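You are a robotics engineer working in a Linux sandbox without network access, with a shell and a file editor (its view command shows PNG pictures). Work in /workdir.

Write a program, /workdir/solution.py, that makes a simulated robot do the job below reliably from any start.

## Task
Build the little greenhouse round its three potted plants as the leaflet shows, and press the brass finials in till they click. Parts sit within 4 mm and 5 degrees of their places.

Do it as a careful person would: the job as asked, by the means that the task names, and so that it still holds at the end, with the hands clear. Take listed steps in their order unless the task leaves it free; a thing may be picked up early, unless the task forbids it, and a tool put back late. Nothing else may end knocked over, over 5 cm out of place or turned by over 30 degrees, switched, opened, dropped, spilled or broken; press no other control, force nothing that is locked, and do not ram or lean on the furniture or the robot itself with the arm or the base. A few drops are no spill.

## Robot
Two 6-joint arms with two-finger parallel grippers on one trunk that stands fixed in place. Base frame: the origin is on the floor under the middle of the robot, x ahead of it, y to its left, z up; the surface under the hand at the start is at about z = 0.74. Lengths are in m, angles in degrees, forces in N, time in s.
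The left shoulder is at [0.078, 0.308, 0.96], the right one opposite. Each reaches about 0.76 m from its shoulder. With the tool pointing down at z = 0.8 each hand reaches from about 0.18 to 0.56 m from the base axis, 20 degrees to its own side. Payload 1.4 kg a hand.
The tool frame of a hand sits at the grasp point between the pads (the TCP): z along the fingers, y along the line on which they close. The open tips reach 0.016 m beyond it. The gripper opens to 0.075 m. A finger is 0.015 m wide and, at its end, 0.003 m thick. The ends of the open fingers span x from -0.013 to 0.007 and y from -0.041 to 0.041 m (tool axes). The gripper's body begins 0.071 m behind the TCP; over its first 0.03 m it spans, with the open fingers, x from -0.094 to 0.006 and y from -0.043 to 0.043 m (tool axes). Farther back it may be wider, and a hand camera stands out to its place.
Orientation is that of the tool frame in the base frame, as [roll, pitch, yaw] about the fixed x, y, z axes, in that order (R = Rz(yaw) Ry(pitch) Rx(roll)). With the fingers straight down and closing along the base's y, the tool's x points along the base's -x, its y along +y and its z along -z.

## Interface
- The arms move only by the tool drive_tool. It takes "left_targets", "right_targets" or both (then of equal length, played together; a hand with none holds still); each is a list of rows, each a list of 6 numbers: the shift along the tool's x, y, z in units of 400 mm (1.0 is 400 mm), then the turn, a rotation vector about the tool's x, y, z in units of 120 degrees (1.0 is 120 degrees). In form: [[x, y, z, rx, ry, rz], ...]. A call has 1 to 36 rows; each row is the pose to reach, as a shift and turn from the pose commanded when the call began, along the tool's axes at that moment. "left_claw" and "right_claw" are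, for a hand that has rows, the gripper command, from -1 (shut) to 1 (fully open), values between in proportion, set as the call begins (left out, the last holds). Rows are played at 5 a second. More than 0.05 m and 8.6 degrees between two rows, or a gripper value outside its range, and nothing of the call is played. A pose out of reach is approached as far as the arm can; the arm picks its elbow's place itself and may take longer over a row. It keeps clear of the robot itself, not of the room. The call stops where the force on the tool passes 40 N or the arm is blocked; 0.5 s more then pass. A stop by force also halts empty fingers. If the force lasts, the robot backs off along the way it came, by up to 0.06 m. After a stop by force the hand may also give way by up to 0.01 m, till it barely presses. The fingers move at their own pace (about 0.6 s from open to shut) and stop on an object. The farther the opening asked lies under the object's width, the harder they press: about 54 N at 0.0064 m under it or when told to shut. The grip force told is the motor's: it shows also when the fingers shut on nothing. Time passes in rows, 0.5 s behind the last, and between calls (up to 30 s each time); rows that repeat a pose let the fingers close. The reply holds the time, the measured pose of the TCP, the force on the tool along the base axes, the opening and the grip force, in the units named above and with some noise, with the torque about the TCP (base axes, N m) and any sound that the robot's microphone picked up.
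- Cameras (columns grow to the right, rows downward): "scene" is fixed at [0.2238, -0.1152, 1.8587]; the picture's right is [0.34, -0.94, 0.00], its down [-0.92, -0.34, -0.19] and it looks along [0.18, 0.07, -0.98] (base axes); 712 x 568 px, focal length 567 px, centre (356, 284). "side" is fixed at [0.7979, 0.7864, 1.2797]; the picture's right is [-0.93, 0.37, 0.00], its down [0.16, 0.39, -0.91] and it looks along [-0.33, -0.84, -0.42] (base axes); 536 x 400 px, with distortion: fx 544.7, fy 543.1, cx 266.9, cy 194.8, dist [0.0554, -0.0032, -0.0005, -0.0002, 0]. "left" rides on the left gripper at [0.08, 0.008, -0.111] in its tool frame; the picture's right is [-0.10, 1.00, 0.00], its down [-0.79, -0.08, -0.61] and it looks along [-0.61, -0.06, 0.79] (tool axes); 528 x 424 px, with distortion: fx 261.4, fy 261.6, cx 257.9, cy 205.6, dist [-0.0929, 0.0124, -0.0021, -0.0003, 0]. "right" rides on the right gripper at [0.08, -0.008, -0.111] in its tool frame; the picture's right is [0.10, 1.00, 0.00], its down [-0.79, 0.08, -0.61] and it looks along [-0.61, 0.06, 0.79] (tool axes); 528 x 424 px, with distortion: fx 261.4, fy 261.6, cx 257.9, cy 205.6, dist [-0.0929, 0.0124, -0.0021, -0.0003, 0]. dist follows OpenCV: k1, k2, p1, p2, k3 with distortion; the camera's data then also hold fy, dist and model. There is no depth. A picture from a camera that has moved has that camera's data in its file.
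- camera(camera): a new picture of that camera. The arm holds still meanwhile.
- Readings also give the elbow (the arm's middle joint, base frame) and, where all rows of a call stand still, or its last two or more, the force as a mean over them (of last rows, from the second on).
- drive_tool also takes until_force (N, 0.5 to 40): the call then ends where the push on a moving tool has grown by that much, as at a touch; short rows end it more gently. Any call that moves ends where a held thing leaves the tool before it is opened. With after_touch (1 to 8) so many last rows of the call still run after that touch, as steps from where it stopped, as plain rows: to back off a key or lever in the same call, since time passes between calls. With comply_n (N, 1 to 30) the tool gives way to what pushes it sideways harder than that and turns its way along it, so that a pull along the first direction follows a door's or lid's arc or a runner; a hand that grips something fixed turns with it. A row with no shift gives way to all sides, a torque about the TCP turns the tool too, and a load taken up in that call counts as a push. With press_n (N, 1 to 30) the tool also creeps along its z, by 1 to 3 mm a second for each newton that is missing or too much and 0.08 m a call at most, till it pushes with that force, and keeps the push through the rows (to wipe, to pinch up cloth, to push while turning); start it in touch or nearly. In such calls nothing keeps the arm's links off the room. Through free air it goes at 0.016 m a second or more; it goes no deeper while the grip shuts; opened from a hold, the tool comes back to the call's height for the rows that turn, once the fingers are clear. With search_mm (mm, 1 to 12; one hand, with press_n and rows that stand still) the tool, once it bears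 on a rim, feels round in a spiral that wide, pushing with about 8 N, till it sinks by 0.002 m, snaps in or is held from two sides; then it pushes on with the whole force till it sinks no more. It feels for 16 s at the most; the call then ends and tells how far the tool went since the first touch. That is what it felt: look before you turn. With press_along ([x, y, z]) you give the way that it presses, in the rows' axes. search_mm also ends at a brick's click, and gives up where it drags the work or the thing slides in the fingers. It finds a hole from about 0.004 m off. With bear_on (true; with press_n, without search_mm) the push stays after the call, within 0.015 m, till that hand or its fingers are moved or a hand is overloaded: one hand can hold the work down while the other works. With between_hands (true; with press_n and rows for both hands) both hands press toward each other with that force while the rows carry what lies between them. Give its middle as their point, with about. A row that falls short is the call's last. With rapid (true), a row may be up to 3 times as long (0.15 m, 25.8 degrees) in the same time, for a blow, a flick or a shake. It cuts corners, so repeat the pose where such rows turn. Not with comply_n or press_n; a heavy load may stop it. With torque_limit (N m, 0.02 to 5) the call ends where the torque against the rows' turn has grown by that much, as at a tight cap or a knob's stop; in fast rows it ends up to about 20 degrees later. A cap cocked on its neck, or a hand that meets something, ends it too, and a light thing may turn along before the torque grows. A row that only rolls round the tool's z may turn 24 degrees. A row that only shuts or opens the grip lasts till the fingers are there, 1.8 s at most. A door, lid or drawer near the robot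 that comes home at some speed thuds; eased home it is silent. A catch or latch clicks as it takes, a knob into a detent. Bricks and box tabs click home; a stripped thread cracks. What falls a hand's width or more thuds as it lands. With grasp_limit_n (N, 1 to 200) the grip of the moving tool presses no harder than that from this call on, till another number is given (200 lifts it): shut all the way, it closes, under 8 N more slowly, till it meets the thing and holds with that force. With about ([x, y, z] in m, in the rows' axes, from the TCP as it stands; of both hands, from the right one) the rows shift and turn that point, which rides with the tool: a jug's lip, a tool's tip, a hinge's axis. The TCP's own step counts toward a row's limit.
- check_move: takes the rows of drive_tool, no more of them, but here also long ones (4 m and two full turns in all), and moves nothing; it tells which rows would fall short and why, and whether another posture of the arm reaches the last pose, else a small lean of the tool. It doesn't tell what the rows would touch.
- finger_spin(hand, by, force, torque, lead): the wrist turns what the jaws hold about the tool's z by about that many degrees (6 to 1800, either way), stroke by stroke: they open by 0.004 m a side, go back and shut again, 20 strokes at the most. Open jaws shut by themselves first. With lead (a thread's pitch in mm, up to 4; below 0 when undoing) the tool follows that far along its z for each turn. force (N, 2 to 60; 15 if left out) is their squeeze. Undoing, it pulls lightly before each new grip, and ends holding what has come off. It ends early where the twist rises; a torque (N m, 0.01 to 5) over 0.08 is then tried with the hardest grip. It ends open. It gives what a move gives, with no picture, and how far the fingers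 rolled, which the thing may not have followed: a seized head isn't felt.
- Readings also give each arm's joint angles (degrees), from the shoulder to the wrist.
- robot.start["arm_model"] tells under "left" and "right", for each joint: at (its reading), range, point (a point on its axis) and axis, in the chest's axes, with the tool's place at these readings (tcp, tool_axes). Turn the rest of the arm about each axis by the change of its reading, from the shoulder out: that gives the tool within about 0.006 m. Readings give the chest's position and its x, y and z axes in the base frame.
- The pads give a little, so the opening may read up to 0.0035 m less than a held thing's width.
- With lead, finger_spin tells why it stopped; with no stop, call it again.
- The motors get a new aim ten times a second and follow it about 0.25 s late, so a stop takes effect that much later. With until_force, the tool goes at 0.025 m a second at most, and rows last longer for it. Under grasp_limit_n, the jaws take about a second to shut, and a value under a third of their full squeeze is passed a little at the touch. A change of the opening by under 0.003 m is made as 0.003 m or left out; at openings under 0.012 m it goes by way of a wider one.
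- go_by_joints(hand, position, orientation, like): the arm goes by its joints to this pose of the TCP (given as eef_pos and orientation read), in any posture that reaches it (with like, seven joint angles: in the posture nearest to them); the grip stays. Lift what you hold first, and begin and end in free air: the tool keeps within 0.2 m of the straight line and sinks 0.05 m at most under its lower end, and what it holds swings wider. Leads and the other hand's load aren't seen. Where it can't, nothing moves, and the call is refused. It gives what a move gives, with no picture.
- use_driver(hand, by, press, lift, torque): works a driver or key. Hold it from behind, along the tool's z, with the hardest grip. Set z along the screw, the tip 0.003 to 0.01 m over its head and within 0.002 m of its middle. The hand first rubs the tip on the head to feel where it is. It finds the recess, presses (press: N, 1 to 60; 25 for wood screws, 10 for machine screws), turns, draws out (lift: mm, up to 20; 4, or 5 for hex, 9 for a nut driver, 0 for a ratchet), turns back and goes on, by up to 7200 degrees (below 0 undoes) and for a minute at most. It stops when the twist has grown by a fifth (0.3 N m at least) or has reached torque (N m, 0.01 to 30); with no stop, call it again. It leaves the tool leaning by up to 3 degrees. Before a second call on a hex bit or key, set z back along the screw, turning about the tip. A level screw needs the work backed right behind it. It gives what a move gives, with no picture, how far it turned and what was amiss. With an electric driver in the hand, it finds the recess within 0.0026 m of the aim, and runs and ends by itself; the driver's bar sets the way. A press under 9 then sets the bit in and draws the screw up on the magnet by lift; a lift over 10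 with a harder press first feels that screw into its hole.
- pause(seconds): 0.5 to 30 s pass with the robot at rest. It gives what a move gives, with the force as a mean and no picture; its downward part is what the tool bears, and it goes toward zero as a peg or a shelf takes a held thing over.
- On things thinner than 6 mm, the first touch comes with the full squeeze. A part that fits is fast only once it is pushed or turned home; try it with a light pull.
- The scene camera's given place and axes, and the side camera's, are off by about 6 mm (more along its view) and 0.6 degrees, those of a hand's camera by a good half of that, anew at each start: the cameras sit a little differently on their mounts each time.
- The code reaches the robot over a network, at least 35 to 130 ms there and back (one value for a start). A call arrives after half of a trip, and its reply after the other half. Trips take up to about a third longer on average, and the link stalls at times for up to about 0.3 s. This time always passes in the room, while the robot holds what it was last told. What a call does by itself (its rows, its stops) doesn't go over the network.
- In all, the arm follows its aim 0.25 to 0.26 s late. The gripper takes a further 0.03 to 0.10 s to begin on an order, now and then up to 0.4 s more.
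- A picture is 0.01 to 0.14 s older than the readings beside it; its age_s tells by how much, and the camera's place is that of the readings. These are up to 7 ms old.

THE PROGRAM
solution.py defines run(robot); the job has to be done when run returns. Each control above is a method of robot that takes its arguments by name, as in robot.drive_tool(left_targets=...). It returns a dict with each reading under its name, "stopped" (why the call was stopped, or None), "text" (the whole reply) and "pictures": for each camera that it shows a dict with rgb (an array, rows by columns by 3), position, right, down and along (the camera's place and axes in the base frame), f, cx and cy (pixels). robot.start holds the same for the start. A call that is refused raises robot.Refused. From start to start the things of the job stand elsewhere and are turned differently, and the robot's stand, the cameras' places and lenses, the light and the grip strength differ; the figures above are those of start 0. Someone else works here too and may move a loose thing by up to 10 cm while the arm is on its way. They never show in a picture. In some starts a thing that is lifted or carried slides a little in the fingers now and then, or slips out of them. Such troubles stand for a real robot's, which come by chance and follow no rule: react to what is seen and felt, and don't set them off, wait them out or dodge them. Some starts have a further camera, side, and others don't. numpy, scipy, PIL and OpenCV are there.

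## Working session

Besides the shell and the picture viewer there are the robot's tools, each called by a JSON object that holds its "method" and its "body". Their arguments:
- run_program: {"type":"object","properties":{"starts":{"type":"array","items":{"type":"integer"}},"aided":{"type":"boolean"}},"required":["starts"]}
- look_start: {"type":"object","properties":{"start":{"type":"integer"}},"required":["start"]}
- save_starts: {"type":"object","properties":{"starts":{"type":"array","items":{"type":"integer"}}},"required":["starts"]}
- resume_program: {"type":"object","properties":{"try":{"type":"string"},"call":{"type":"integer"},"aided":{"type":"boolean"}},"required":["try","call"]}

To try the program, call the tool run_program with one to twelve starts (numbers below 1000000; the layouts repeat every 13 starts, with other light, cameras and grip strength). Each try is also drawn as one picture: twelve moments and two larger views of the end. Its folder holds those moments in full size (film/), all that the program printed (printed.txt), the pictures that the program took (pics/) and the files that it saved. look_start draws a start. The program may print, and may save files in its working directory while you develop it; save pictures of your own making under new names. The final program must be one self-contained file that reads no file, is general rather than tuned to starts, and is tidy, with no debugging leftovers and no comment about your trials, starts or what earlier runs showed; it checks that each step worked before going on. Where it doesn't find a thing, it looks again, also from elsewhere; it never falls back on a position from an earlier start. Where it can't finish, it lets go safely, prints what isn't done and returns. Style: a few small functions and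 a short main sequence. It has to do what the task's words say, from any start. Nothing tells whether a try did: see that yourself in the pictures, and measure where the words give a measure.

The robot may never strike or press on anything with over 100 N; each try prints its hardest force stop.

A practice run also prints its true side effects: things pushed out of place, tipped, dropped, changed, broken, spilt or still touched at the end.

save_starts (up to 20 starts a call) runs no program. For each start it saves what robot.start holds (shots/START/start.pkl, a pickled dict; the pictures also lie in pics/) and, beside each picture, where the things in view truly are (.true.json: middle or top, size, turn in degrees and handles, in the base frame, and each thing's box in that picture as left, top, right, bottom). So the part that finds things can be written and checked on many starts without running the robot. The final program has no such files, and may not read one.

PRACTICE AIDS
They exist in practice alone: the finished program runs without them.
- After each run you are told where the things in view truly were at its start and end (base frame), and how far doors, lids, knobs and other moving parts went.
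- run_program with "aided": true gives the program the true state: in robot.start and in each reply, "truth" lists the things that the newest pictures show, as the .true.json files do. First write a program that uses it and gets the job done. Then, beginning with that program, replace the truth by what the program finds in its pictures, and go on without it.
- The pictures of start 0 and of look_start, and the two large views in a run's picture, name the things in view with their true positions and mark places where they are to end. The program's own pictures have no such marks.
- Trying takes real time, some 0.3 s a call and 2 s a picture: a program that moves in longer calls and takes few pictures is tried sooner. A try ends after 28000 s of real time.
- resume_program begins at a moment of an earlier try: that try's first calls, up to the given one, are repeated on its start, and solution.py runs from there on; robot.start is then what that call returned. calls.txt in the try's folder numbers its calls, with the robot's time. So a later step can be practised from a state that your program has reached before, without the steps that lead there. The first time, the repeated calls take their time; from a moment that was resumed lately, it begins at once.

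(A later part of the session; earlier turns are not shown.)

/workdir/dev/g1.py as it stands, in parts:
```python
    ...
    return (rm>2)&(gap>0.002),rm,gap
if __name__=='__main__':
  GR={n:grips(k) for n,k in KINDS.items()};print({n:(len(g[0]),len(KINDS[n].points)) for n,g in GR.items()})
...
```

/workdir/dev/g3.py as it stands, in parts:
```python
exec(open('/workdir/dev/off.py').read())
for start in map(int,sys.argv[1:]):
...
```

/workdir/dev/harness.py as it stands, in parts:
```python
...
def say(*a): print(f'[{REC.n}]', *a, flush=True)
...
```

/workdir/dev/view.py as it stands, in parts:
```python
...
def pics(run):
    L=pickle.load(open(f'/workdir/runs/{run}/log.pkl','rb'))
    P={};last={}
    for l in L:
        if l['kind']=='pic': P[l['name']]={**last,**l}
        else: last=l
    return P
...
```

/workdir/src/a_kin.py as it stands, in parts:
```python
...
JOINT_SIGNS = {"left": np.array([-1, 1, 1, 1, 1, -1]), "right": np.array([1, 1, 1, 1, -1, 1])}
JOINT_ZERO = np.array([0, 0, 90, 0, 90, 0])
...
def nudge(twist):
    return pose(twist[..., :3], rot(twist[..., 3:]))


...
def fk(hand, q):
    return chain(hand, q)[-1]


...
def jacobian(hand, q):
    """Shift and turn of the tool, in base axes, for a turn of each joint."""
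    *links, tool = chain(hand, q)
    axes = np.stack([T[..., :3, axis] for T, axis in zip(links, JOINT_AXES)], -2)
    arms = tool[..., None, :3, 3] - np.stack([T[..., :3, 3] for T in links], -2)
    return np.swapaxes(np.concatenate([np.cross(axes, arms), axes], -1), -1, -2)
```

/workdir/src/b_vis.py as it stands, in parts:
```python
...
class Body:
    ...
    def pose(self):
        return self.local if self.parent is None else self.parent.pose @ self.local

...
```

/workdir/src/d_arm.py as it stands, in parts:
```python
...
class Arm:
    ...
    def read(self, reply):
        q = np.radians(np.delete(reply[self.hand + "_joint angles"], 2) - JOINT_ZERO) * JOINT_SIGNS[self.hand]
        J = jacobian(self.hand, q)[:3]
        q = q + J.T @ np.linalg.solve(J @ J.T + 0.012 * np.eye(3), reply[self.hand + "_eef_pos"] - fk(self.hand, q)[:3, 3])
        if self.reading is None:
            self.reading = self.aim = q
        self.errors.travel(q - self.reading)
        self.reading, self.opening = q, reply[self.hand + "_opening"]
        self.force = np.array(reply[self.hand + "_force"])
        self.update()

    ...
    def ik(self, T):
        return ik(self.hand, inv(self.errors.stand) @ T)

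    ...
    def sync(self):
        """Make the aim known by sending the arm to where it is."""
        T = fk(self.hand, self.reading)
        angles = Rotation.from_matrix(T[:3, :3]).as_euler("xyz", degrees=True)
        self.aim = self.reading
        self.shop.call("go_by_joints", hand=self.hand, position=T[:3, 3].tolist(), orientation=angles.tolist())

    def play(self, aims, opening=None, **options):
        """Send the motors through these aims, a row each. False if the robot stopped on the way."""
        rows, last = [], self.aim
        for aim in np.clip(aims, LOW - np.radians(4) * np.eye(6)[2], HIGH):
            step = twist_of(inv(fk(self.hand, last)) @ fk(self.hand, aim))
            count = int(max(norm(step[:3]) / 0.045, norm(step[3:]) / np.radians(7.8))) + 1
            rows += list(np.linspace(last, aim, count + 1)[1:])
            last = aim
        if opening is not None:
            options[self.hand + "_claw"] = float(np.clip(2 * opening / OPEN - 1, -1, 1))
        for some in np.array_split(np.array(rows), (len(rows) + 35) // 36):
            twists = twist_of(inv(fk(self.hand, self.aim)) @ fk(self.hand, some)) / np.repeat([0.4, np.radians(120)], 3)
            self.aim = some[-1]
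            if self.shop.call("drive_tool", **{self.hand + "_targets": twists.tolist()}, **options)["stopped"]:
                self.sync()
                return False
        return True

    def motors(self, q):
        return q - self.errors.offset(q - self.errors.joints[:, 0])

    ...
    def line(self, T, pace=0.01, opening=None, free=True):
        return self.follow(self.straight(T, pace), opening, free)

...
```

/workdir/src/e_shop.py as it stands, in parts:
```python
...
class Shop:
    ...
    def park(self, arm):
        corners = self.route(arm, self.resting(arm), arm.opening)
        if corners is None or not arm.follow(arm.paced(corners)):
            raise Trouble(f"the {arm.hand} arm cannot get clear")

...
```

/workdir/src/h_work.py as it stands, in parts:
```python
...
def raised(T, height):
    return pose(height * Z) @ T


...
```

```bash
cd /workdir && head -c 7000 runs/010_start1/printed.txt; ls runs/010_start1 | grep -v look
```

```text
[12]   look l [-1.9  5.  -1.   1.  -0.8 -1.9] 
[14]   look l [-1.2 -1.9  0.6 -0.   0.2  0.1] 
[16]   look l [-0.5  0.9 -0.1  0.1 -0.3 -0.2] 
[23]   look r [ 0.6  1.8 -6.  -2.   0.9  0.2] 
[25]   look r [ 2.8 -3.7  0.6 -0.6  0.4 -0.1] 
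[27]   look r [ 2.3  0.1 -0.4  0.2 -0.1  0. ] 
[28] left offsets [ 0.2 -0.2  0.4 -0.7  0.3  2.6] stand [-3.3  0.9  0.4  0.  -0.   0.1] lag [0.4 0.8 1.2 0.8 0.9 1.  0.5 1.1 1.2 1.3 0.8 1. ]
[28] right offsets [ 0.3 -0.5  0.3  1.7 -1.9 -0.9] stand [ 7.2  4.1 -0.9 -0.  -0.   0.3] lag [0.3 1.3 0.9 1.  1.3 0.9 0.5 1.2 1.3 1.3 0.7 1.1]
[28] === 0 red t=64 real=40
[28] take ('red', 'left', 'at', array([-199.4,   96. ,   -0. ]), 'tilt', np.float64(15.0), 'skew', np.int64(0), array([-0.5,  1.8, 39.8]))
[30]   look l [ 1.2  1.4  0.1 -0.1  0.1  0. ] red 0.78 [ 0.   0.2 -0.   0.2 -0.3 -0.4] sd [0.4 0.5 0.4 0.5 0.5 2.6]
[32]   look l [ 0.7  0.7  0.1  0.  -0.   0.1] red 0.80 [ 0.1  0.   0.   0.  -0.3 -0.7] sd [0.3 0.4 0.4 0.4 0.4 2.2]
[34]   look l [ 0.1  0.2 -0.3  0.   0.  -0. ] red 0.72 [ 0.1 -0.   0.1 -0.  -0.1 -0.5] sd [0.3 0.4 0.4 0.4 0.4 1.9]
[35]   settle True 0 [ 0.6 -0.4  0.1] [0.1 0.1 0. ]
[37] set_in_place ('left', 'opening', 40.3, 'tilt', np.float64(15.0), 'drop', np.float64(0.0))
[41]   look l [-0.5 -1.9 -1.3  0.1  0.  -0.2] r [ 2.2  0.5  2.3  0.  -0.3 -0.2] red 0.66 [-0.3 -0.5 -0.4 -0.   0.4 -1.1] sd [0.4 0.6 0.6 0.7 0.5 2.3]
[46]   settle True 5 [-0.2  0.2 -1. ] [-0.2 -0.2 -0. ]
[48]   look l [ 0.1 -0.4  0.3 -0.1 -0.1  0.1] r [-0.3  0.6 -0.  -0.  -0.   0.1] red 0.55 [-0.   0.1 -0.1  0.2  0.  -0.1] sd [0.3 0.5 0.5 0.6 0.4 2. ]
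[54]   settle False 6 [ 0.9 -1.1  3. ] [-0.4 -0.7 -0.6]
[56]   look l [-0.1 -0.   0.1  0.1 -0.  -0.1] r [-0.   0.2  0.1  0.  -0.   0. ] red 0.54 [ 0.   0.1  0.1  0.   0.  -0.2] sd [0.3 0.5 0.4 0.6 0.4 1.8]
[62]   settle False 6 [-0.6  0.1 -1.2] [-0.1 -0.2 -0.5]
[64]   look l [-0.5  0.1 -0.4  0.1  0.1  0. ] r [ 0.3 -0.1  0.2  0.  -0.  -0. ] red 0.54 [-0.   0.1  0.1 -0.   0.  -0.2] sd [0.3 0.4 0.4 0.5 0.4 1.6]
[70]   settle False 6 [ 0.   0.2 -1.1] [-0.3 -0.4 -0.1]
[71]   sink True 1 [[-1.7, 1.3, -0.6]] F [ 6.5 -4.8 -0.4]
[72]   sink True 1 [[-1.1, 0.7, 0.3]] F [ 6.  -4.6 -0.6]
[77]   look l [-0.1 -0.1 -0.6  0.   0.  -0. ] r [ 0.  -0.  -0.2 -0.  -0.   0. ] red 0.63 [-1.8 -0.1  0.5  0.3 -0.1  0. ] sd [0.4 0.7 0.6 0.9 0.6 1.4]
[77] DONE red [ 1.  -1.5  0.5 -0.1  0.3  0. ]
[77] === 1 blue t=124 real=88
[77] take ('blue', 'left', 'at', array([-117.1,  -92.2,    0.5]), 'tilt', np.float64(15.0), 'skew', np.int64(0), array([ 0. ,  1.8, 39.8]))
[80]   look l [-0.2  1.7 -0.8  0.2  0.2  0.1] blue 0.81 [ 0.   0.   0.   0.1 -0.1 -0.3] sd [0.4 0.5 0.4 0.6 0.6 2.5]
[82]   look l [ 0.4  0.8 -0.8  0.   0.1  0.1] blue 0.84 [-0.   0.1 -0.1  0.1 -0.1 -0.3] sd [0.4 0.4 0.4 0.5 0.5 2. ]
[84]   look l [ 0.1  0.1  0.  -0.  -0.   0. ] blue 0.81 [ 0.   0.  -0.   0.  -0.  -0.2] sd [0.4 0.4 0.4 0.4 0.4 1.7]
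[85]   settle True 0 [-0.7 -0.2 -0.2] [ 0.   0.2 -0.1]
[87] set_in_place ('left', 'opening', 40.5, 'tilt', np.float64(15.0), 'drop', np.float64(0.0))
[91]   look l [ 2.9  0.6  1.7 -0.3 -0.2  0.3] r [ 0.9  3.3 -2.  -0.3  0.1  0.3] blue 0.71 [ 0.2 -0.1 -0.2  0.7  0.1 -0.8] sd [0.3 0.4 0.3 0.4 0.4 2. ]
[95]   settle True 4 [-0.  -0.2  0.3] [-0.  -0.6 -0.2]
[97]   look l [-0.4  0.9 -0.5  0.   0.2  0.1] r [-0.2 -0.1 -0.4 -0.   0.  -0. ] blue 0.71 [ 0.   0.   0.  -0.   0.  -0.2] sd [0.3 0.3 0.3 0.4 0.4 1.7]
[103]   settle False 6 [ 0.5 -0.7 -0.5] [ 0.  -0.8  0.2]
[105]   look l [ 0.5  0.1 -0.  -0.1 -0.   0. ] r [ 0.3 -0.2  0.3  0.  -0.  -0.1] blue 0.73 [-0.   0.   0.1 -0.   0.  -0.2] sd [0.3 0.3 0.2 0.3 0.3 1.5]
[111]   settle False 6 [ 0.1 -0.5  0.9] [-0.1 -1.2 -0. ]
[112]   sink True 1 [[-2.0, 0.6, -0.4]] F [ 5.9 -1.8 -1.3]
[113]   sink True 1 [[0.8, -0.7, -0.4]] F [-1.9  1.2  1. ]
[118]   look l [-0.   0.   1.1 -0.1 -0.  -0. ] r [ 0.1 -0.1 -0.2 -0.1 -0.   0. ] blue 0.75 [-1.3  1.3  0.3 -0.6 -0.1 -0. ] sd [0.5 0.8 0.3 0.8 0.6 1.3]
[118] DONE blue [-0.9  1.6  0.3 -0.7  0.  -0. ]
[118] === 2 yellow t=185 real=135
[118] take ('yellow', 'right', 'at', array([-158.3,    6.5,    0.3]), 'tilt', np.float64(14.0), 'skew', np.int64(0), array([-0. , -1.8, 39.8]))
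[121]   look r [-1.7 -0.9 -1.2 -0.4  0.  -0.2] yellow 0.78 [ 0.  -0.1  0.  -0.1  0.   0.1] sd [0.3 0.4 0.3 0.4 0.4 1.3]
[123]   look r [ 0.5 -0.  -0.5 -0.  -0.1 -0. ] yellow 0.81 [-0.  -0.1 -0.1  0.  -0.   0.2] sd [0.3 0.4 0.4 0.4 0.4 1.2]
[125]   look r [ 0.9 -0.9 -0.2 -0.1 -0.1 -0.1] yellow 0.81 [ 0.   0.  -0.  -0.   0.   0.1] sd [0.3 0.4 0.3 0.4 0.3 1.1]
[126]   settle True 0 [ 0.2  0.3 -0.1] [-0.1 -0.1 -0.1]
[128] set_in_place ('right', 'opening', 40.5, 'tilt', np.float64(15.0), 'drop', np.float64(0.0))
[132]   look r [ 0.6  0.   0.3 -0.  -0.1 -0.3] l [-0.3  1.3  0.3 -0.   0.1  0.1] yellow 0.62 [-0.2  0.3  0.2  0.   0.2  0.6] sd [0.5 0.8 0.3 0.8 0.6 2.1]
[134]   settle True 2 [-0.   0.6  1.1] [ 0.   0.3 -0.1]
[136]   look r [ 0.3 -0.2 -0.4  0.  -0.  -0.1] l [ 0.1 -0.2  0.2 -0.1 -0.1 -0. ] yellow 0.59 [-0.   0.2  0.   0.2 -0.   0.2] sd [0.4 0.6 0.3 0.7 0.5 1.7]
[142]   settle False 6 [0.6 0.4 1.7] [-0.   0.1  0. ]
[144]   look r [-0.9 -0.6 -0.7 -0.1  0.1  0. ] l [-0.2  0.2 -0.3 -0.   0.1  0. ] yellow 0.57 [-0.   0.1  0.1  0.2  0.   0.2] sd [0.3 0.6 0.3 0.6 0.4 1.5]
[146]   settle True 2 [ 0.3 -0.3  0. ] [-0.2  0.2 -0.5]
[148]   look r [ 0.2  0.9  0.6  0.1 -0.1  0.1] l [ 0.2  0.2  0.2 -0.  -0.   0. ] yellow 0.60 [-0.   0.   0.   0.1 -0.   0.1] sd [0.3 0.5 0.3 0.6 0.4 1.3]
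[154]   settle False 6 [0.5 0.1 2.3] [-0.2 -0.1  0. ]
[154]   settle True 0 [0.5 0.1 0.3] [-0.2 -0.1  0. ]
[155]   sink True 1 [[-1.2, -1.2, -0.6]] F [-1.8 -1.   4. ]
[156]   sink True 1 [[-1.2, -1.4, -0.9]] F [-4.9 -2.  -0.7]
[161]   look r [-0.4 -0.  -0.1 -0.   0.  -0.1] l [-0.   0.2  0.1  0.  -0.  -0. ] yellow 0.71 [ 0.9  0.7  0.7 -0.3  0.6  0.1] sd [0.6 0.9 0.4 0.9 0.8 1.4]
[161] DONE yellow [ 0.7  0.9  0.7 -0.4  0.5  0.1]
[161] === 3 post t=243 real=181
[161] take ('post', 'left', 'at', array([-80.2, 365. ,   1.1]), 'tilt', np.float64(37.0), 'skew', np.int64(0), array([-0. , -1.8, 77.4]))
[163]   look l [ 2.5 -3.3 -0.4 -0.4 -0.2 -0.4] post 0.93 [-0.1 -0.3  0.6  0.5 -0.2 -0.3] sd [0.3 0.7 0.5 0.6 0.2 0.7]
[165]   look l [ 0.3 -0.2 -0.1 -0.1  0.   0. ] post 0.86 [-0.  -0.2  0.3  0.4 -0.  -0.1] sd [0.3 0.6 0.4 0.6 0.2 0.7]
[167]   look l [ 0.1 -0.1 -0.1  0.   0.1 -0. ] post 0.81 [-0.  -0.1  0.   0.   0.  -0. ] sd [0.3 0.5 0.3 0.5 0.2 0.7]
[168]   settle True 0 [ 0.2 -0.4  0.4] [0.1 0.  0. ]
[170] set_in_place ('left', 'opening', 17.2, 'tilt', np.float64(37.0), 'drop', np.float64(0.0))
[175]   look l [-1.5 -0.5 -1.   0.1  0.2 -0.3] r [ 0.5 -0.1  0.   0.1 -0.  -0.1] post 0.70 [-0.1  0.9 -0.8 -0.3 -0.   1.1] sd [0.3 0.5 0.5 0.5 0.2 1.5]
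[181]   settle False 6 [-1.7  1.5 -4.2] [-0.4 -0.7 -0.3]
[183]   look l [ 0.   0.3 -0.8  0.   0.1  0. ] r [-0.3 -0.2 -0.4 -0.   0.1 -0. ] post 0.71 [-0.   0.1  0.   0.1  0.   0.1] sd [0.3 0.4 0.4 0.4 0.2 1.2]
[189]   settle False 6 [ 0.1 -0.5  2.7] [-1.2 -1.1 -0.2]
[191]   look l [-0.2  0.1 -1. calls.txt
film
film.png
log.pkl
pics
printed.txt
solution.py
step00_28.pkl
step01_77.pkl
step02_118.pkl
step03_161.pkl
step04_206.pkl
```

View /workdir/runs/010_start1/look0191.jpg

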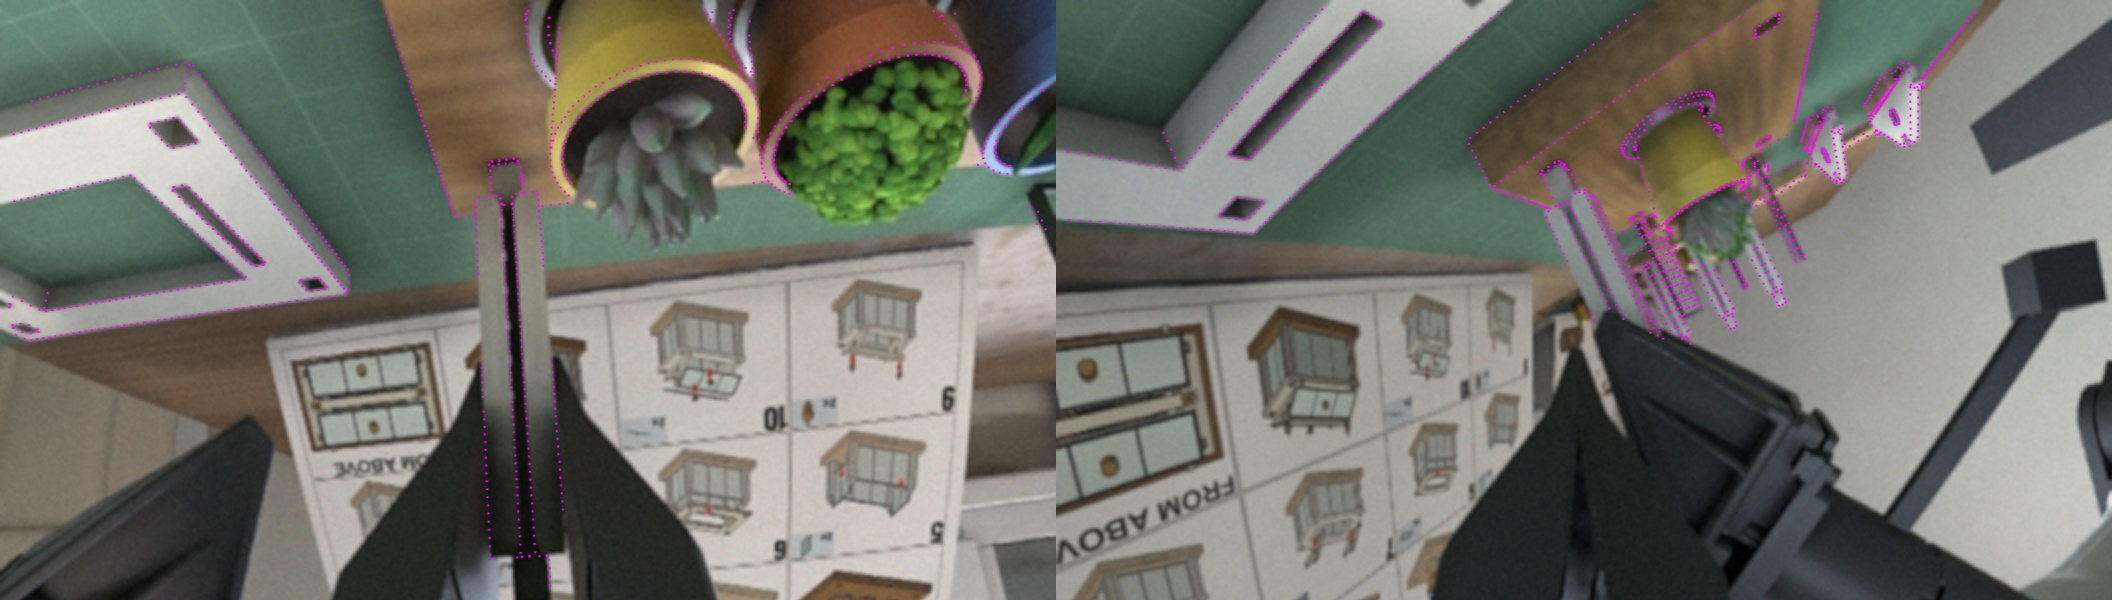

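```bash
cd /workdir && cat > dev/j1.py <<'EOF'
exec(open('/workdir/dev/off.py').read())
def joints(run,hand):
    L=pickle.load(open(f'runs/{run}/log.pkl','rb'));T=None;out=[]
    for n,name,k,r in L:
        q=np.radians(np.delete(r[hand+'_joint angles'],2)-JOINT_ZERO)*JOINT_SIGNS[hand]
        J=jacobian(hand,q)[:3];q=q+J.T@np.linalg.solve(J@J.T+.012*np.eye(3),r[hand+'_eef_pos']-fk(hand,q)[:3,3])
        rows=None
        if name=='go_by_joints' and k['hand']==hand: T=pose(k['position'],Rotation.from_euler('xyz',k['orientation'],degrees=True).as_matrix())
        if hand+'_targets' in k:
            TT=T@nudge(np.array(k[hand+'_targets'])*np.repeat([.4,np.radians(120)],3));T=TT[-1];rows=np.degrees(ik(hand,TT))
        if T is not None: out.append((n,rows,np.degrees(ik(hand,T)),np.degrees(q),r))
    return out
if __name__=='__main__' and len(sys.argv)>3:
    O=joints(sys.argv[1],sys.argv[2])
    for a,b in zip(O,O[1:]):
        if int(sys.argv[3])<=b[0]<=int(sys.argv[4]): print(b[0],0 if b[1] is None else len(b[1]),'daim',b[2]-a[2],'dq',b[3]-a[3],'slack',b[2]-b[3])
EOF
python dev/j1.py 010_start1 left 172 201; python dev/j1.py 010_start1 left 42 72
```

```text
172 24 daim [-43.91  50.49 -79.59   0.63 -14.5   53.91] dq [-43.19  49.19 -82.51   3.19 -12.79  53.5 ] slack [-0.34 -0.21  2.2  -2.35 -0.7   1.09]
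173 0 daim [0. 0. 0. 0. 0. 0.] dq [-0.02  0.02  0.03 -0.26 -0.3   0.2 ] slack [-0.32 -0.23  2.17 -2.09 -0.4   0.88]
176 2 daim [ 1.17  1.77 -1.52  1.27  0.    0.51] dq [ 0.46  0.07  1.17 -0.72  0.02  0.6 ] slack [ 0.4   1.47 -0.52 -0.1  -0.41  0.79]
177 2 daim [-1.11 -0.04 -0.42 -0.   -0.   -0.  ] dq [-0.33  0.07 -0.01  0.01 -0.01 -0.  ] slack [-0.38  1.36 -0.94 -0.11 -0.41  0.79]
178 2 daim [ 0.01 -0.13  0.17 -0.   -0.   -2.04] dq [ 0.    0.37 -0.82  0.02 -0.01 -0.31] slack [-0.37  0.86  0.05 -0.13 -0.39 -0.93]
179 2 daim [ 0.   -0.    0.76  0.    0.    0.06] dq [-0.03 -0.01  0.33 -0.05 -0.    0.01] slack [-0.34  0.87  0.48 -0.08 -0.39 -0.88]
180 2 daim [-0.   -0.    0.14  0.    0.    2.23] dq [-0.    0.64 -0.67  0.62 -0.    0.3 ] slack [-0.34  0.23  1.29 -0.7  -0.39  1.04]
181 2 daim [ 0.   -2.36 -0.53  0.22 -0.   -0.08] dq [ 0.   -0.09 -1.42  0.67 -0.    0.2 ] slack [-0.34 -2.04  2.18 -1.15 -0.39  0.77]
184 2 daim [ 0.    3.95 -1.07  0.32  0.   -2.15] dq [-0.06  0.26  0.78 -0.4   0.02 -0.5 ] slack [-0.29  1.65  0.32 -0.43 -0.4  -0.88]
185 2 daim [ 0.  -0.1  0.   0.   0.   0. ] dq [-0.05  0.66 -0.01 -0.08  0.09  0.  ] slack [-0.24  0.89  0.33 -0.34 -0.49 -0.88]
186 2 daim [ 0.   -3.4  -0.   -0.   -0.    2.21] dq [ 0.06  0.03 -0.5   0.07 -0.09  0.4 ] slack [-0.3  -2.54  0.83 -0.42 -0.4   0.93]
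187 2 daim [ 0.    0.05 -0.08 -0.    0.    0.24] dq [ 0.   -0.04  0.08 -0.01  0.    0.2 ] slack [-0.3  -2.45  0.68 -0.41 -0.41  0.97]
188 2 daim [-0.   -0.18 -0.   -0.   -0.   -0.03] dq [-0.01 -0.    0.    0.   -0.    0.1 ] slack [-0.29 -2.62  0.68 -0.41 -0.41  0.84]
189 2 daim [ 0.   -0.17 -0.   -0.   -0.   -0.  ] dq [-0.03 -0.01 -0.04  0.02  0.09 -0.  ] slack [-0.26 -2.79  0.72 -0.43 -0.49  0.84]
192 2 daim [-0.    0.11 -0.01 -0.   -0.   -2.37] dq [ 0.02 -0.06 -0.01  0.03 -0.09 -0.39] slack [-0.28 -2.62  0.72 -0.46 -0.41 -1.14]
193 2 daim [ 0.    0.   -0.   -0.   -0.   -0.08] dq [-0.03 -0.13 -0.03 -0.03 -0.01 -0.  ] slack [-0.25 -2.49  0.75 -0.44 -0.4  -1.22]
194 2 daim [ 0.    3.9  -0.01  0.    0.    0.07] dq [ 0.02  0.84 -0.49  0.19  0.1  -0.3 ] slack [-0.27  0.57  1.23 -0.63 -0.5  -0.85]
195 2 daim [ 0.   -3.6  -0.2   0.05  0.    2.18] dq [ 0.02 -0.15 -0.11  0.06 -0.    0.49] slack [-0.3  -2.87  1.13 -0.64 -0.5   0.84]
196 2 daim [ 0.   -0.08 -0.04  0.02 -0.   -0.  ] dq [-0.03 -0.03 -0.    0.02 -0.    0.  ] slack [-0.27 -2.93  1.1  -0.64 -0.49  0.84]
197 2 daim [ 0.   -0.09 -0.    0.01 -0.   -0.  ] dq [-0.01 -0.06 -0.    0.04  0.01  0.01] slack [-0.26 -2.96  1.1  -0.67 -0.5   0.83]
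198 6 daim [-0.13 -5.04 12.29 -8.94  0.38  0.13] dq [-0.07 -4.95 11.32 -8.01  0.1  -0.  ] slack [-0.32 -3.05  2.07 -1.6  -0.22  0.97]
199 20 daim [ 0.33  3.58 -0.9  -0.41 -0.63  0.02] dq [ 0.09 -0.28  1.39 -1.32 -0.21  0.5 ] slack [-0.07  0.81 -0.22 -0.69 -0.64  0.49]
200 7 daim [ 0.16  0.6   2.49 -1.4   2.03 -2.03] dq [ 0.09  0.43  0.93 -1.08  0.3  -0.6 ] slack [ 0.01  0.98  1.33 -1.01  1.1  -0.94]
201 20 daim [-0.17 -0.31 -0.98 -0.39 -0.    0.96] dq [-0.11 -0.35  0.85 -0.73 -0.   -0.  ] slack [-0.05  1.02 -0.5  -0.67  1.09  0.02]
42 2 daim [ 0.27  0.77  0.    0.    0.   -1.08] dq [ 0.05  0.2  -0.17  0.04  0.08 -0.79] slack [ 0.43  1.52 -0.72  0.41  0.63 -1.01]
43 2 daim [ 0.08  0.39  0.    0.   -0.    0.06] dq [-0.    0.24  0.02 -0.   -0.   -0.2 ] slack [ 0.51  1.67 -0.75  0.41  0.63 -0.74]
44 2 daim [ 0.09  0.21  0.    0.   -0.    0.  ] dq [ 0.1   0.59 -0.06  0.03  0.   -0.01] slack [ 0.49  1.29 -0.69  0.37  0.63 -0.73]
45 2 daim [-0.02 -2.85 -0.   -0.    0.   -0.  ] dq [ 0.01 -0.08 -0.21  0.17  0.   -0.01] slack [ 0.46 -1.48 -0.48  0.2   0.62 -0.73]
46 2 daim [ 0.   -0.13 -0.   -0.    0.   -0.  ] dq [ 0.02  0.   -0.57  0.35  0.01  0.01] slack [ 0.44 -1.61  0.09 -0.14  0.61 -0.73]
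49 2 daim [-0.    3.76  0.    0.    0.   -0.74] dq [ 0.02  1.   -0.   -0.    0.01 -0.3 ] slack [ 0.42  1.15  0.09 -0.14  0.61 -1.17]
50 2 daim [ 0.   -0.   -1.67 -0.   -0.    0.14] dq [ 0.01  0.04 -0.67  0.01  0.   -0.2 ] slack [ 0.41  1.11 -0.9  -0.15  0.61 -0.84]
51 2 daim [ 0.    0.    0.    0.   -0.    2.64] dq [ 0.02  0.21 -0.55 -0.01 -0.03  0.7 ] slack [ 0.4   0.9  -0.36 -0.14  0.63  1.11]
52 2 daim [ 0.    0.    1.76  0.   -0.   -0.11] dq [ 0.   -0.02  1.59 -0.39  0.    0.2 ] slack [ 0.4   0.92 -0.19  0.25  0.63  0.79]
53 2 daim [ 0.   -3.35 -0.   -0.    0.   -2.26] dq [ 0.04 -0.15 -0.08  0.2   0.01 -0.6 ] slack [ 0.36 -2.28 -0.11  0.05  0.62 -0.87]
54 2 daim [-0.   -0.36 -0.   -0.    0.   -0.51] dq [-0.02 -0.35  0.   -0.06 -0.   -0.39] slack [ 0.37 -2.29 -0.12  0.11  0.63 -0.99]
57 2 daim [ 0.   -0.12 -0.   -0.   -0.   -0.29] dq [ 0.02 -0.03 -0.02  0.13  0.01 -0.41] slack [ 0.35 -2.38 -0.1  -0.02  0.62 -0.87]
58 2 daim [-1.19  0.1  -1.39 -0.    0.    2.36] dq [-0.42 -0.26  0.01 -0.04 -0.01  0.61] slack [-0.42 -2.01 -1.5   0.03  0.62  0.89]
59 2 daim [ 0.    3.79 -0.26 -0.    0.   -0.01] dq [-0.11  0.13 -0.01 -0.03 -0.   -0.01] slack [-0.31  1.64 -1.75  0.06  0.63  0.89]
60 2 daim [ 1.25 -0.16  0.18 -0.   -0.   -2.51] dq [ 0.39  0.02  0.03 -0.07 -0.   -0.89] slack [ 0.55  1.47 -1.6   0.13  0.63 -0.73]
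61 2 daim [0.05 0.   0.01 0.   0.   2.18] dq [ 0.04  0.03 -0.05  0.07  0.01  0.6 ] slack [ 0.56  1.44 -1.53  0.05  0.62  0.86]
62 2 daim [-0.02 -0.   -0.   -0.   -0.   -2.17] dq [ 0.07 -0.    0.   -0.2  -0.01 -0.1 ] slack [ 0.47  1.44 -1.53  0.25  0.63 -1.21]
65 2 daim [ 0.    0.32  0.    0.   -0.   -0.45] dq [ 0.05  0.28 -0.2   0.04  0.02 -0.71] slack [ 0.42  1.47 -1.33  0.21  0.61 -0.95]
66 2 daim [0.   0.   0.   0.   0.   2.74] dq [ 0.01 -0.02  0.02 -0.05  0.    0.61] slack [ 0.41  1.5  -1.36  0.26  0.61  1.18]
67 2 daim [-1.23  0.14  0.    0.   -0.   -0.13] dq [-0.36  0.01  0.   -0.   -0.02  0.2 ] slack [-0.46  1.62 -1.36  0.27  0.63  0.86]
68 2 daim [ 0.01 -0.06  0.    0.    0.    0.38] dq [-0.01  0.   -0.   -0.   -0.    0.3 ] slack [-0.44  1.56 -1.36  0.27  0.63  0.94]
69 2 daim [0.   0.   0.   0.   0.   0.02] dq [-0.03  0.04 -0.03  0.01  0.02  0.  ] slack [-0.42  1.52 -1.33  0.26  0.61  0.96]
70 2 daim [-0.  0.  0.  0.  0. -0.] dq [-0.01  0.   -0.01 -0.01 -0.   -0.  ] slack [-0.41  1.52 -1.33  0.27  0.61  0.96]
71 5 daim [ 0.2  -4.81  5.34 -4.34  0.15  0.1 ] dq [-0.01 -0.54  2.13 -2.4   0.1   0.1 ] slack [-0.2  -2.76  1.88 -1.66  0.66  0.97]
72 3 daim [ 0.63  0.    0.   -0.   -1.8  -0.  ] dq [ 0.28 -0.96  1.9  -1.45 -0.31  0.21] slack [ 0.15 -1.79 -0.03 -0.21 -0.83  0.75]
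```

```bash
cd /workdir && cat > dev/j2.py <<'EOF'
__name__='x';exec(open('/workdir/dev/j1.py').read())
h='left';O=joints('010_start1',h)
print(O[150][4]['text'] if 0 else [o for o in O if o[0]==180][0][4]['text'])
S=[];TT=[]
for a,b in zip(O,O[1:]):
    r=b[4];J=jacobian(h,np.radians(b[3]));tau=-J.T@np.r_[r[h+'_force'],r[h+'_torque']]
    S.append(b[2]-b[3]);TT.append(tau)
    if 176<=b[0]<=189 or 44<=b[0]<=53: print(b[0],'dq',b[3]-a[3],'slack',b[2]-b[3],'tau/k',np.degrees(tau/[80,80,80,10,10,10]))
S,TT=np.radians(S),np.array(TT)
for j in range(6): p=np.polyfit(S[:,j],TT[:,j],1);print(j,p,np.std(TT[:,j]-np.polyval(p,S[:,j])),TT[:,j].std())
EOF
python dev/j2.py
```

```text
time: 285.4
left_eef_pos: [0.5048, -0.0967, 0.8529]
left_orientation: [-179.0, 36.3, -178.3]
left_force: [-2.1, 2.0, 0.1]
left_torque: [-0.02, -0.01, 0.05]
left_opening: 0.0172
left_grasp_force: 55.9
left_joint angles: [46.0, 68.0, 0.0, 31.1, 53.8, 115.3, 41.3]
left_elbow: [0.244, 0.109, 1.0588]
right_eef_pos: [0.5048, -0.1847, 0.8598]
right_orientation: [132.8, 46.1, -152.2]
right_force: [-3.9, 0.7, 0.7]
right_torque: [-0.03, 0.08, 0.0]
right_opening: 0.0
right_grasp_force: 41.3
right_joint angles: [-2.1, 47.3, 0.0, 78.7, 46.7, 28.4, -46.6]
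right_elbow: [0.274, -0.3079, 1.1389]
left joints allow a turn about the tool's z of: [10.0, -70.0]
chest position: [0.0001, -0.0001, 0.9599]
chest axes: [[1.0, 0.0, 0.0], [0.0, 1.0, 0.0], [0.0, 0.0, 1.0]]
44 dq [ 0.1   0.59 -0.06  0.03  0.   -0.01] slack [ 0.49  1.29 -0.69  0.37  0.63 -0.73] tau/k [-0.13 -0.89 -1.21 -8.1  -0.22 -1.61]
45 dq [ 0.01 -0.08 -0.21  0.17  0.   -0.01] slack [ 0.46 -1.48 -0.48  0.2   0.62 -0.73] tau/k [ 0.04 -0.54 -0.37 -1.09  0.34 -0.36]
46 dq [ 0.02  0.   -0.57  0.35  0.01  0.01] slack [ 0.44 -1.61  0.09 -0.14  0.61 -0.73] tau/k [ 0.05 -0.65 -0.46 -1.37  0.48 -0.39]
49 dq [ 0.02  1.   -0.   -0.    0.01 -0.3 ] slack [ 0.42  1.15  0.09 -0.14  0.61 -1.17] tau/k [ 0.04 -0.35 -0.55 -4.15  0.28 -1.04]
50 dq [ 0.01  0.04 -0.67  0.01  0.   -0.2 ] slack [ 0.41  1.11 -0.9  -0.15  0.61 -0.84] tau/k [ 0.02 -0.72 -1.18 -8.94  0.2  -1.88]
51 dq [ 0.02  0.21 -0.55 -0.01 -0.03  0.7 ] slack [ 0.4   0.9  -0.36 -0.14  0.63  1.11] tau/k [ 0.04 -0.54 -0.76 -5.29  0.4  -0.81]
52 dq [ 0.   -0.02  1.59 -0.39  0.    0.2 ] slack [ 0.4   0.92 -0.19  0.25  0.63  0.79] tau/k [0.15 0.66 0.69 3.76 0.65 0.83]
53 dq [ 0.04 -0.15 -0.08  0.2   0.01 -0.6 ] slack [ 0.36 -2.28 -0.11  0.05  0.62 -0.87] tau/k [-0.09 -0.37  0.24  4.75 -0.12  0.64]
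176 dq [ 0.46  0.07  1.17 -0.72  0.02  0.6 ] slack [ 0.4   1.47 -0.52 -0.1  -0.41  0.79] tau/k [-0.17  0.08 -0.19 -2.64 -0.43 -0.23]
177 dq [-0.33  0.07 -0.01  0.01 -0.01 -0.  ] slack [-0.38  1.36 -0.94 -0.11 -0.41  0.79] tau/k [-0.23 -0.54 -0.97 -8.18 -1.   -0.95]
178 dq [ 0.    0.37 -0.82  0.02 -0.01 -0.31] slack [-0.37  0.86  0.05 -0.13 -0.39 -0.93] tau/k [-0.51 -0.14 -0.45 -4.44 -1.57 -0.92]
179 dq [-0.03 -0.01  0.33 -0.05 -0.    0.01] slack [-0.34  0.87  0.48 -0.08 -0.39 -0.88] tau/k [-0.35 -0.69 -1.03 -8.04 -1.13 -1.34]
180 dq [-0.    0.64 -0.67  0.62 -0.    0.3 ] slack [-0.34  0.23  1.29 -0.7  -0.39  1.04] tau/k [-0.08 -0.17 -0.39 -3.58 -0.34 -0.22]
181 dq [ 0.   -0.09 -1.42  0.67 -0.    0.2 ] slack [-0.34 -2.04  2.18 -1.15 -0.39  0.77] tau/k [-0.1   0.18  0.48  4.68 -0.21  0.74]
184 dq [-0.06  0.26  0.78 -0.4   0.02 -0.5 ] slack [-0.29  1.65  0.32 -0.43 -0.4  -0.88] tau/k [-0.26  0.03 -0.02 -0.49 -0.83 -0.53]
185 dq [-0.05  0.66 -0.01 -0.08  0.09  0.  ] slack [-0.24  0.89  0.33 -0.34 -0.49 -0.88] tau/k [-0.65 -0.44 -0.85 -7.58 -1.84 -1.39]
186 dq [ 0.06  0.03 -0.5   0.07 -0.09  0.4 ] slack [-0.3  -2.54  0.83 -0.42 -0.4   0.93] tau/k [0.02 0.12 0.75 8.22 0.35 1.48]
187 dq [ 0.   -0.04  0.08 -0.01  0.    0.2 ] slack [-0.3  -2.45  0.68 -0.41 -0.41  0.97] tau/k [ 0.29  0.88  1.33 10.77  0.8   1.65]
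188 dq [-0.01 -0.    0.    0.   -0.    0.1 ] slack [-0.29 -2.62  0.68 -0.41 -0.41  0.84] tau/k [-0.   -0.3  -0.07  1.01  0.29  0.71]
189 dq [-0.03 -0.01 -0.04  0.02  0.09 -0.  ] slack [-0.26 -2.79  0.72 -0.43 -0.49  0.84] tau/k [-0.24 -0.9  -0.6  -1.9  -0.07  0.14]
0 [14.46  0.  ] 0.24567551601871238 0.2631682336554649
1 [ 0.3  -0.14] 0.6843098439633463 0.6843512502640849
2 [38.75 -0.25] 0.6774715611319683 0.9229468350484002
3 [-19.8   -0.17] 0.7904350269355223 0.8149351409718311
4 [2.18 0.01] 0.11470218341447529 0.11726341399763408
5 [ 3.79 -0.02] 0.1312997505676144 0.14192557650067422
```

```bash
cd /workdir && cat > dev/x1.py <<'EOF'
arm,other=shop.arms
arm.line(raised(arm.body.pose,0.04))
rng=np.random.default_rng(1);centre=arm.q.copy()
for phase in range(2):
    say('phase',phase,np.degrees(arm.q))
    for i in range(36):
        j=rng.choice([1,2,3,5,1,2]);aim=arm.aim.copy();aim[j]=arm.motors(centre)[j]+np.radians(rng.uniform(-2.6,2.6));a0,q0=arm.aim,arm.reading
        if i%4==3: aim=arm.aim
        arm.play([aim]*2)
        print(j,'daim',np.degrees(aim-a0)[j].round(2),'dq',np.degrees(arm.reading-q0).round(2).tolist(),'slack',np.degrees(arm.aim-arm.reading).round(2).tolist())
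    shop.park(other)
EOF
echo '{"resume":"/workdir/runs/010_start1/step04_206.pkl","extra":"/workdir/dev/x1.py"}' > dev/cfg.json; tail -3 runs/010_start1/calls.txt
```

```text
204 318.4 s drive_tool
205 318.4 s camera
206 318.5 s camera
```

{"method": "resume_program", "body": {"try": "010_start1", "call": 206}}

```text
start 1: the program ran to its end; ended at 398 s after 75 calls; force stops 0; side effects: none; picture: runs/011_start1/film.png
truly, at the start (base frame, m): small aloe pot middle [0.343, -0.107, 0.778], turned -30.0 degrees; small moss pot middle [0.261, 0.081, 0.778], turned -154.0 degrees; small houseleek pot middle [0.302, -0.008, 0.778], turned 85.0 degrees; corner post middle [0.56, 0.35, 0.816], turned -90.0 degrees; corner post middle [0.5, 0.35, 0.816], turned -90.0 degrees; corner post middle [0.44, 0.35, 0.816], turned -90.0 degrees; corner post middle [0.38, 0.35, 0.816], turned -90.0 degrees; wide pane middle [0.57, 0.21, 0.798], turned -90.0 degrees; narrow pane middle [0.466, 0.21, 0.798], turned -90.0 degrees; wide pane middle [0.518, 0.21, 0.798], turned -90.0 degrees; narrow pane middle [0.414, 0.21, 0.798], turned -90.0 degrees; eaves frame middle [0.525, -0.27, 0.755], turned -90.0 degrees; ridge bar middle [0.347, -0.375, 0.758], turned 0.0 degrees; gable middle [0.355, 0.21, 0.776], turned -90.0 degrees; roof pane middle [0.395, -0.24, 0.758], turned -90.0 degrees; gable middle [0.295, 0.21, 0.776], turned -90.0 degrees
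truly, at the end (base frame, m): small aloe pot middle [0.459, 0.035, 0.799], turned -44.0 degrees; small moss pot middle [0.462, -0.016, 0.799], turned -31.0 degrees; small houseleek pot middle [0.461, -0.061, 0.799], turned 98.0 degrees; corner post middle [0.56, 0.35, 0.816], turned -90.0 degrees; corner post middle [0.5, 0.35, 0.816], turned -90.0 degrees; corner post middle [0.44, 0.35, 0.816], turned -90.0 degrees; corner post middle [0.506, -0.095, 0.82], turned 179.0 degrees; wide pane middle [0.57, 0.21, 0.798], turned -90.0 degrees; narrow pane middle [0.466, 0.21, 0.798], turned -90.0 degrees; wide pane middle [0.518, 0.21, 0.798], turned -90.0 degrees; narrow pane middle [0.414, 0.21, 0.798], turned -90.0 degrees; eaves frame middle [0.525, -0.27, 0.755], turned -90.0 degrees; ridge bar middle [0.347, -0.375, 0.758], turned 0.0 degrees; gable middle [0.355, 0.21, 0.776], turned -90.0 degrees; roof pane middle [0.395, -0.24, 0.758], turned -90.0 degrees; gable middle [0.295, 0.21, 0.776], turned -90.0 degrees
0.14, 0.4, 0.56, -0.63]
2 daim 0.0 dq [-0.01, 0.0, -0.01, -0.01, -0.0, -0.0] slack [-0.08, 0.46, -0.14, 0.41, 0.56, -0.63]
3 daim -1.13 dq [0.02, 0.02, -0.93, 0.01, 0.01, 0.0] slack [-0.1, 0.44, 0.79, -0.73, 0.55, -0.63]
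2 daim 2.28 dq [-0.01, 0.0, 2.35, -0.3, -0.01, -0.0] slack [-0.09, 0.44, 0.72, -0.43, 0.56, -0.63]
2 daim 0.44 dq [0.0, -0.02, 0.54, -0.17, -0.0, -0.01] slack [-0.09, 0.45, 0.62, -0.26, 0.56, -0.62]
1 daim 0.0 dq [0.01, 0.07, -0.08, 0.04, 0.01, 0.01] slack [-0.1, 0.39, 0.71, -0.3, 0.56, -0.63]
2 daim 1.1 dq [-0.03, 0.01, 0.18, -0.03, -0.01, -0.01] slack [-0.07, 0.38, 1.63, -0.27, 0.57, -0.62]
1 daim -1.11 dq [-0.0, -0.03, -0.01, 0.2, 0.0, 0.0] slack [-0.06, -0.7, 1.64, -0.47, 0.57, -0.62]
2 daim -0.61 dq [0.03, -0.01, -0.17, 0.35, 0.01, 0.01] slack [-0.1, -0.69, 1.2, -0.83, 0.55, -0.63]
2 daim 0.0 dq [-0.03, 0.0, -0.01, -0.01, -0.01, -0.0] slack [-0.07, -0.69, 1.21, -0.82, 0.56, -0.63]
2 daim -3.67 dq [0.0, -0.04, -2.42, -0.07, -0.01, -0.01] slack [-0.07, -0.65, -0.04, -0.75, 0.57, -0.62]
1 daim 0.86 dq [-0.03, 0.01, 0.02, -0.38, -0.01, 0.0] slack [-0.04, 0.2, -0.06, -0.36, 0.58, -0.62]
3 daim -0.25 dq [0.04, 0.04, -0.03, 0.01, 0.02, 0.0] slack [-0.08, 0.16, -0.03, -0.61, 0.56, -0.62]
1 daim 0.0 dq [-0.02, 0.02, -0.06, 0.04, -0.01, 0.0] slack [-0.05, 0.14, 0.03, -0.65, 0.57, -0.62]
1 daim -3.36 dq [0.05, -0.25, -1.08, 0.1, 0.01, 0.0] slack [-0.1, -2.97, 1.11, -0.75, 0.56, -0.63]
1 daim 1.13 dq [-0.01, -0.07, 0.07, -0.09, 0.0, -0.1] slack [-0.08, -1.77, 1.04, -0.66, 0.56, -0.53]
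5 daim 1.34 dq [-0.03, 0.0, -0.0, -0.01, -0.01, 0.1] slack [-0.05, -1.77, 1.04, -0.65, 0.57, 0.71]
1 daim 0.0 dq [-0.0, -0.01, -0.0, 0.0, 0.0, 0.0] slack [-0.05, -1.76, 1.04, -0.66, 0.57, 0.71]
5 daim 1.93 dq [0.02, -0.04, 0.01, 0.04, 0.01, 1.61] slack [-0.08, -1.72, 1.03, -0.7, 0.55, 1.03]
1 daim -0.08 dq [-0.0, -0.03, 0.04, 0.0, -0.01, 0.1] slack [-0.07, -1.78, 0.99, -0.7, 0.56, 0.93]
1 daim 1.42 dq [-0.01, 0.08, -0.03, -0.02, -0.0, -0.0] slack [-0.06, -0.44, 1.02, -0.68, 0.56, 0.93]
1 daim 0.0 dq [0.0, 0.01, 0.0, -0.0, -0.0, -0.0] slack [-0.06, -0.44, 1.02, -0.68, 0.56, 0.94]
2 daim 2.96 dq [-0.04, -0.01, 3.58, -0.12, 0.02, 0.1] slack [-0.02, -0.44, 0.4, -0.55, 0.55, 0.84]
2 daim 0.93 dq [0.02, 0.01, 0.02, 0.01, 0.01, 0.0] slack [-0.04, -0.45, 1.31, -0.57, 0.54, 0.83]
2 daim -1.39 dq [0.0, -0.01, -0.02, -0.02, -0.0, -0.0] slack [-0.04, -0.44, -0.06, -0.55, 0.54, 0.83]
3 daim 0.0 dq [-0.0, -0.01, -0.0, 0.0, 0.0, 0.0] slack [-0.04, -0.43, -0.06, -0.55, 0.54, 0.83]
```

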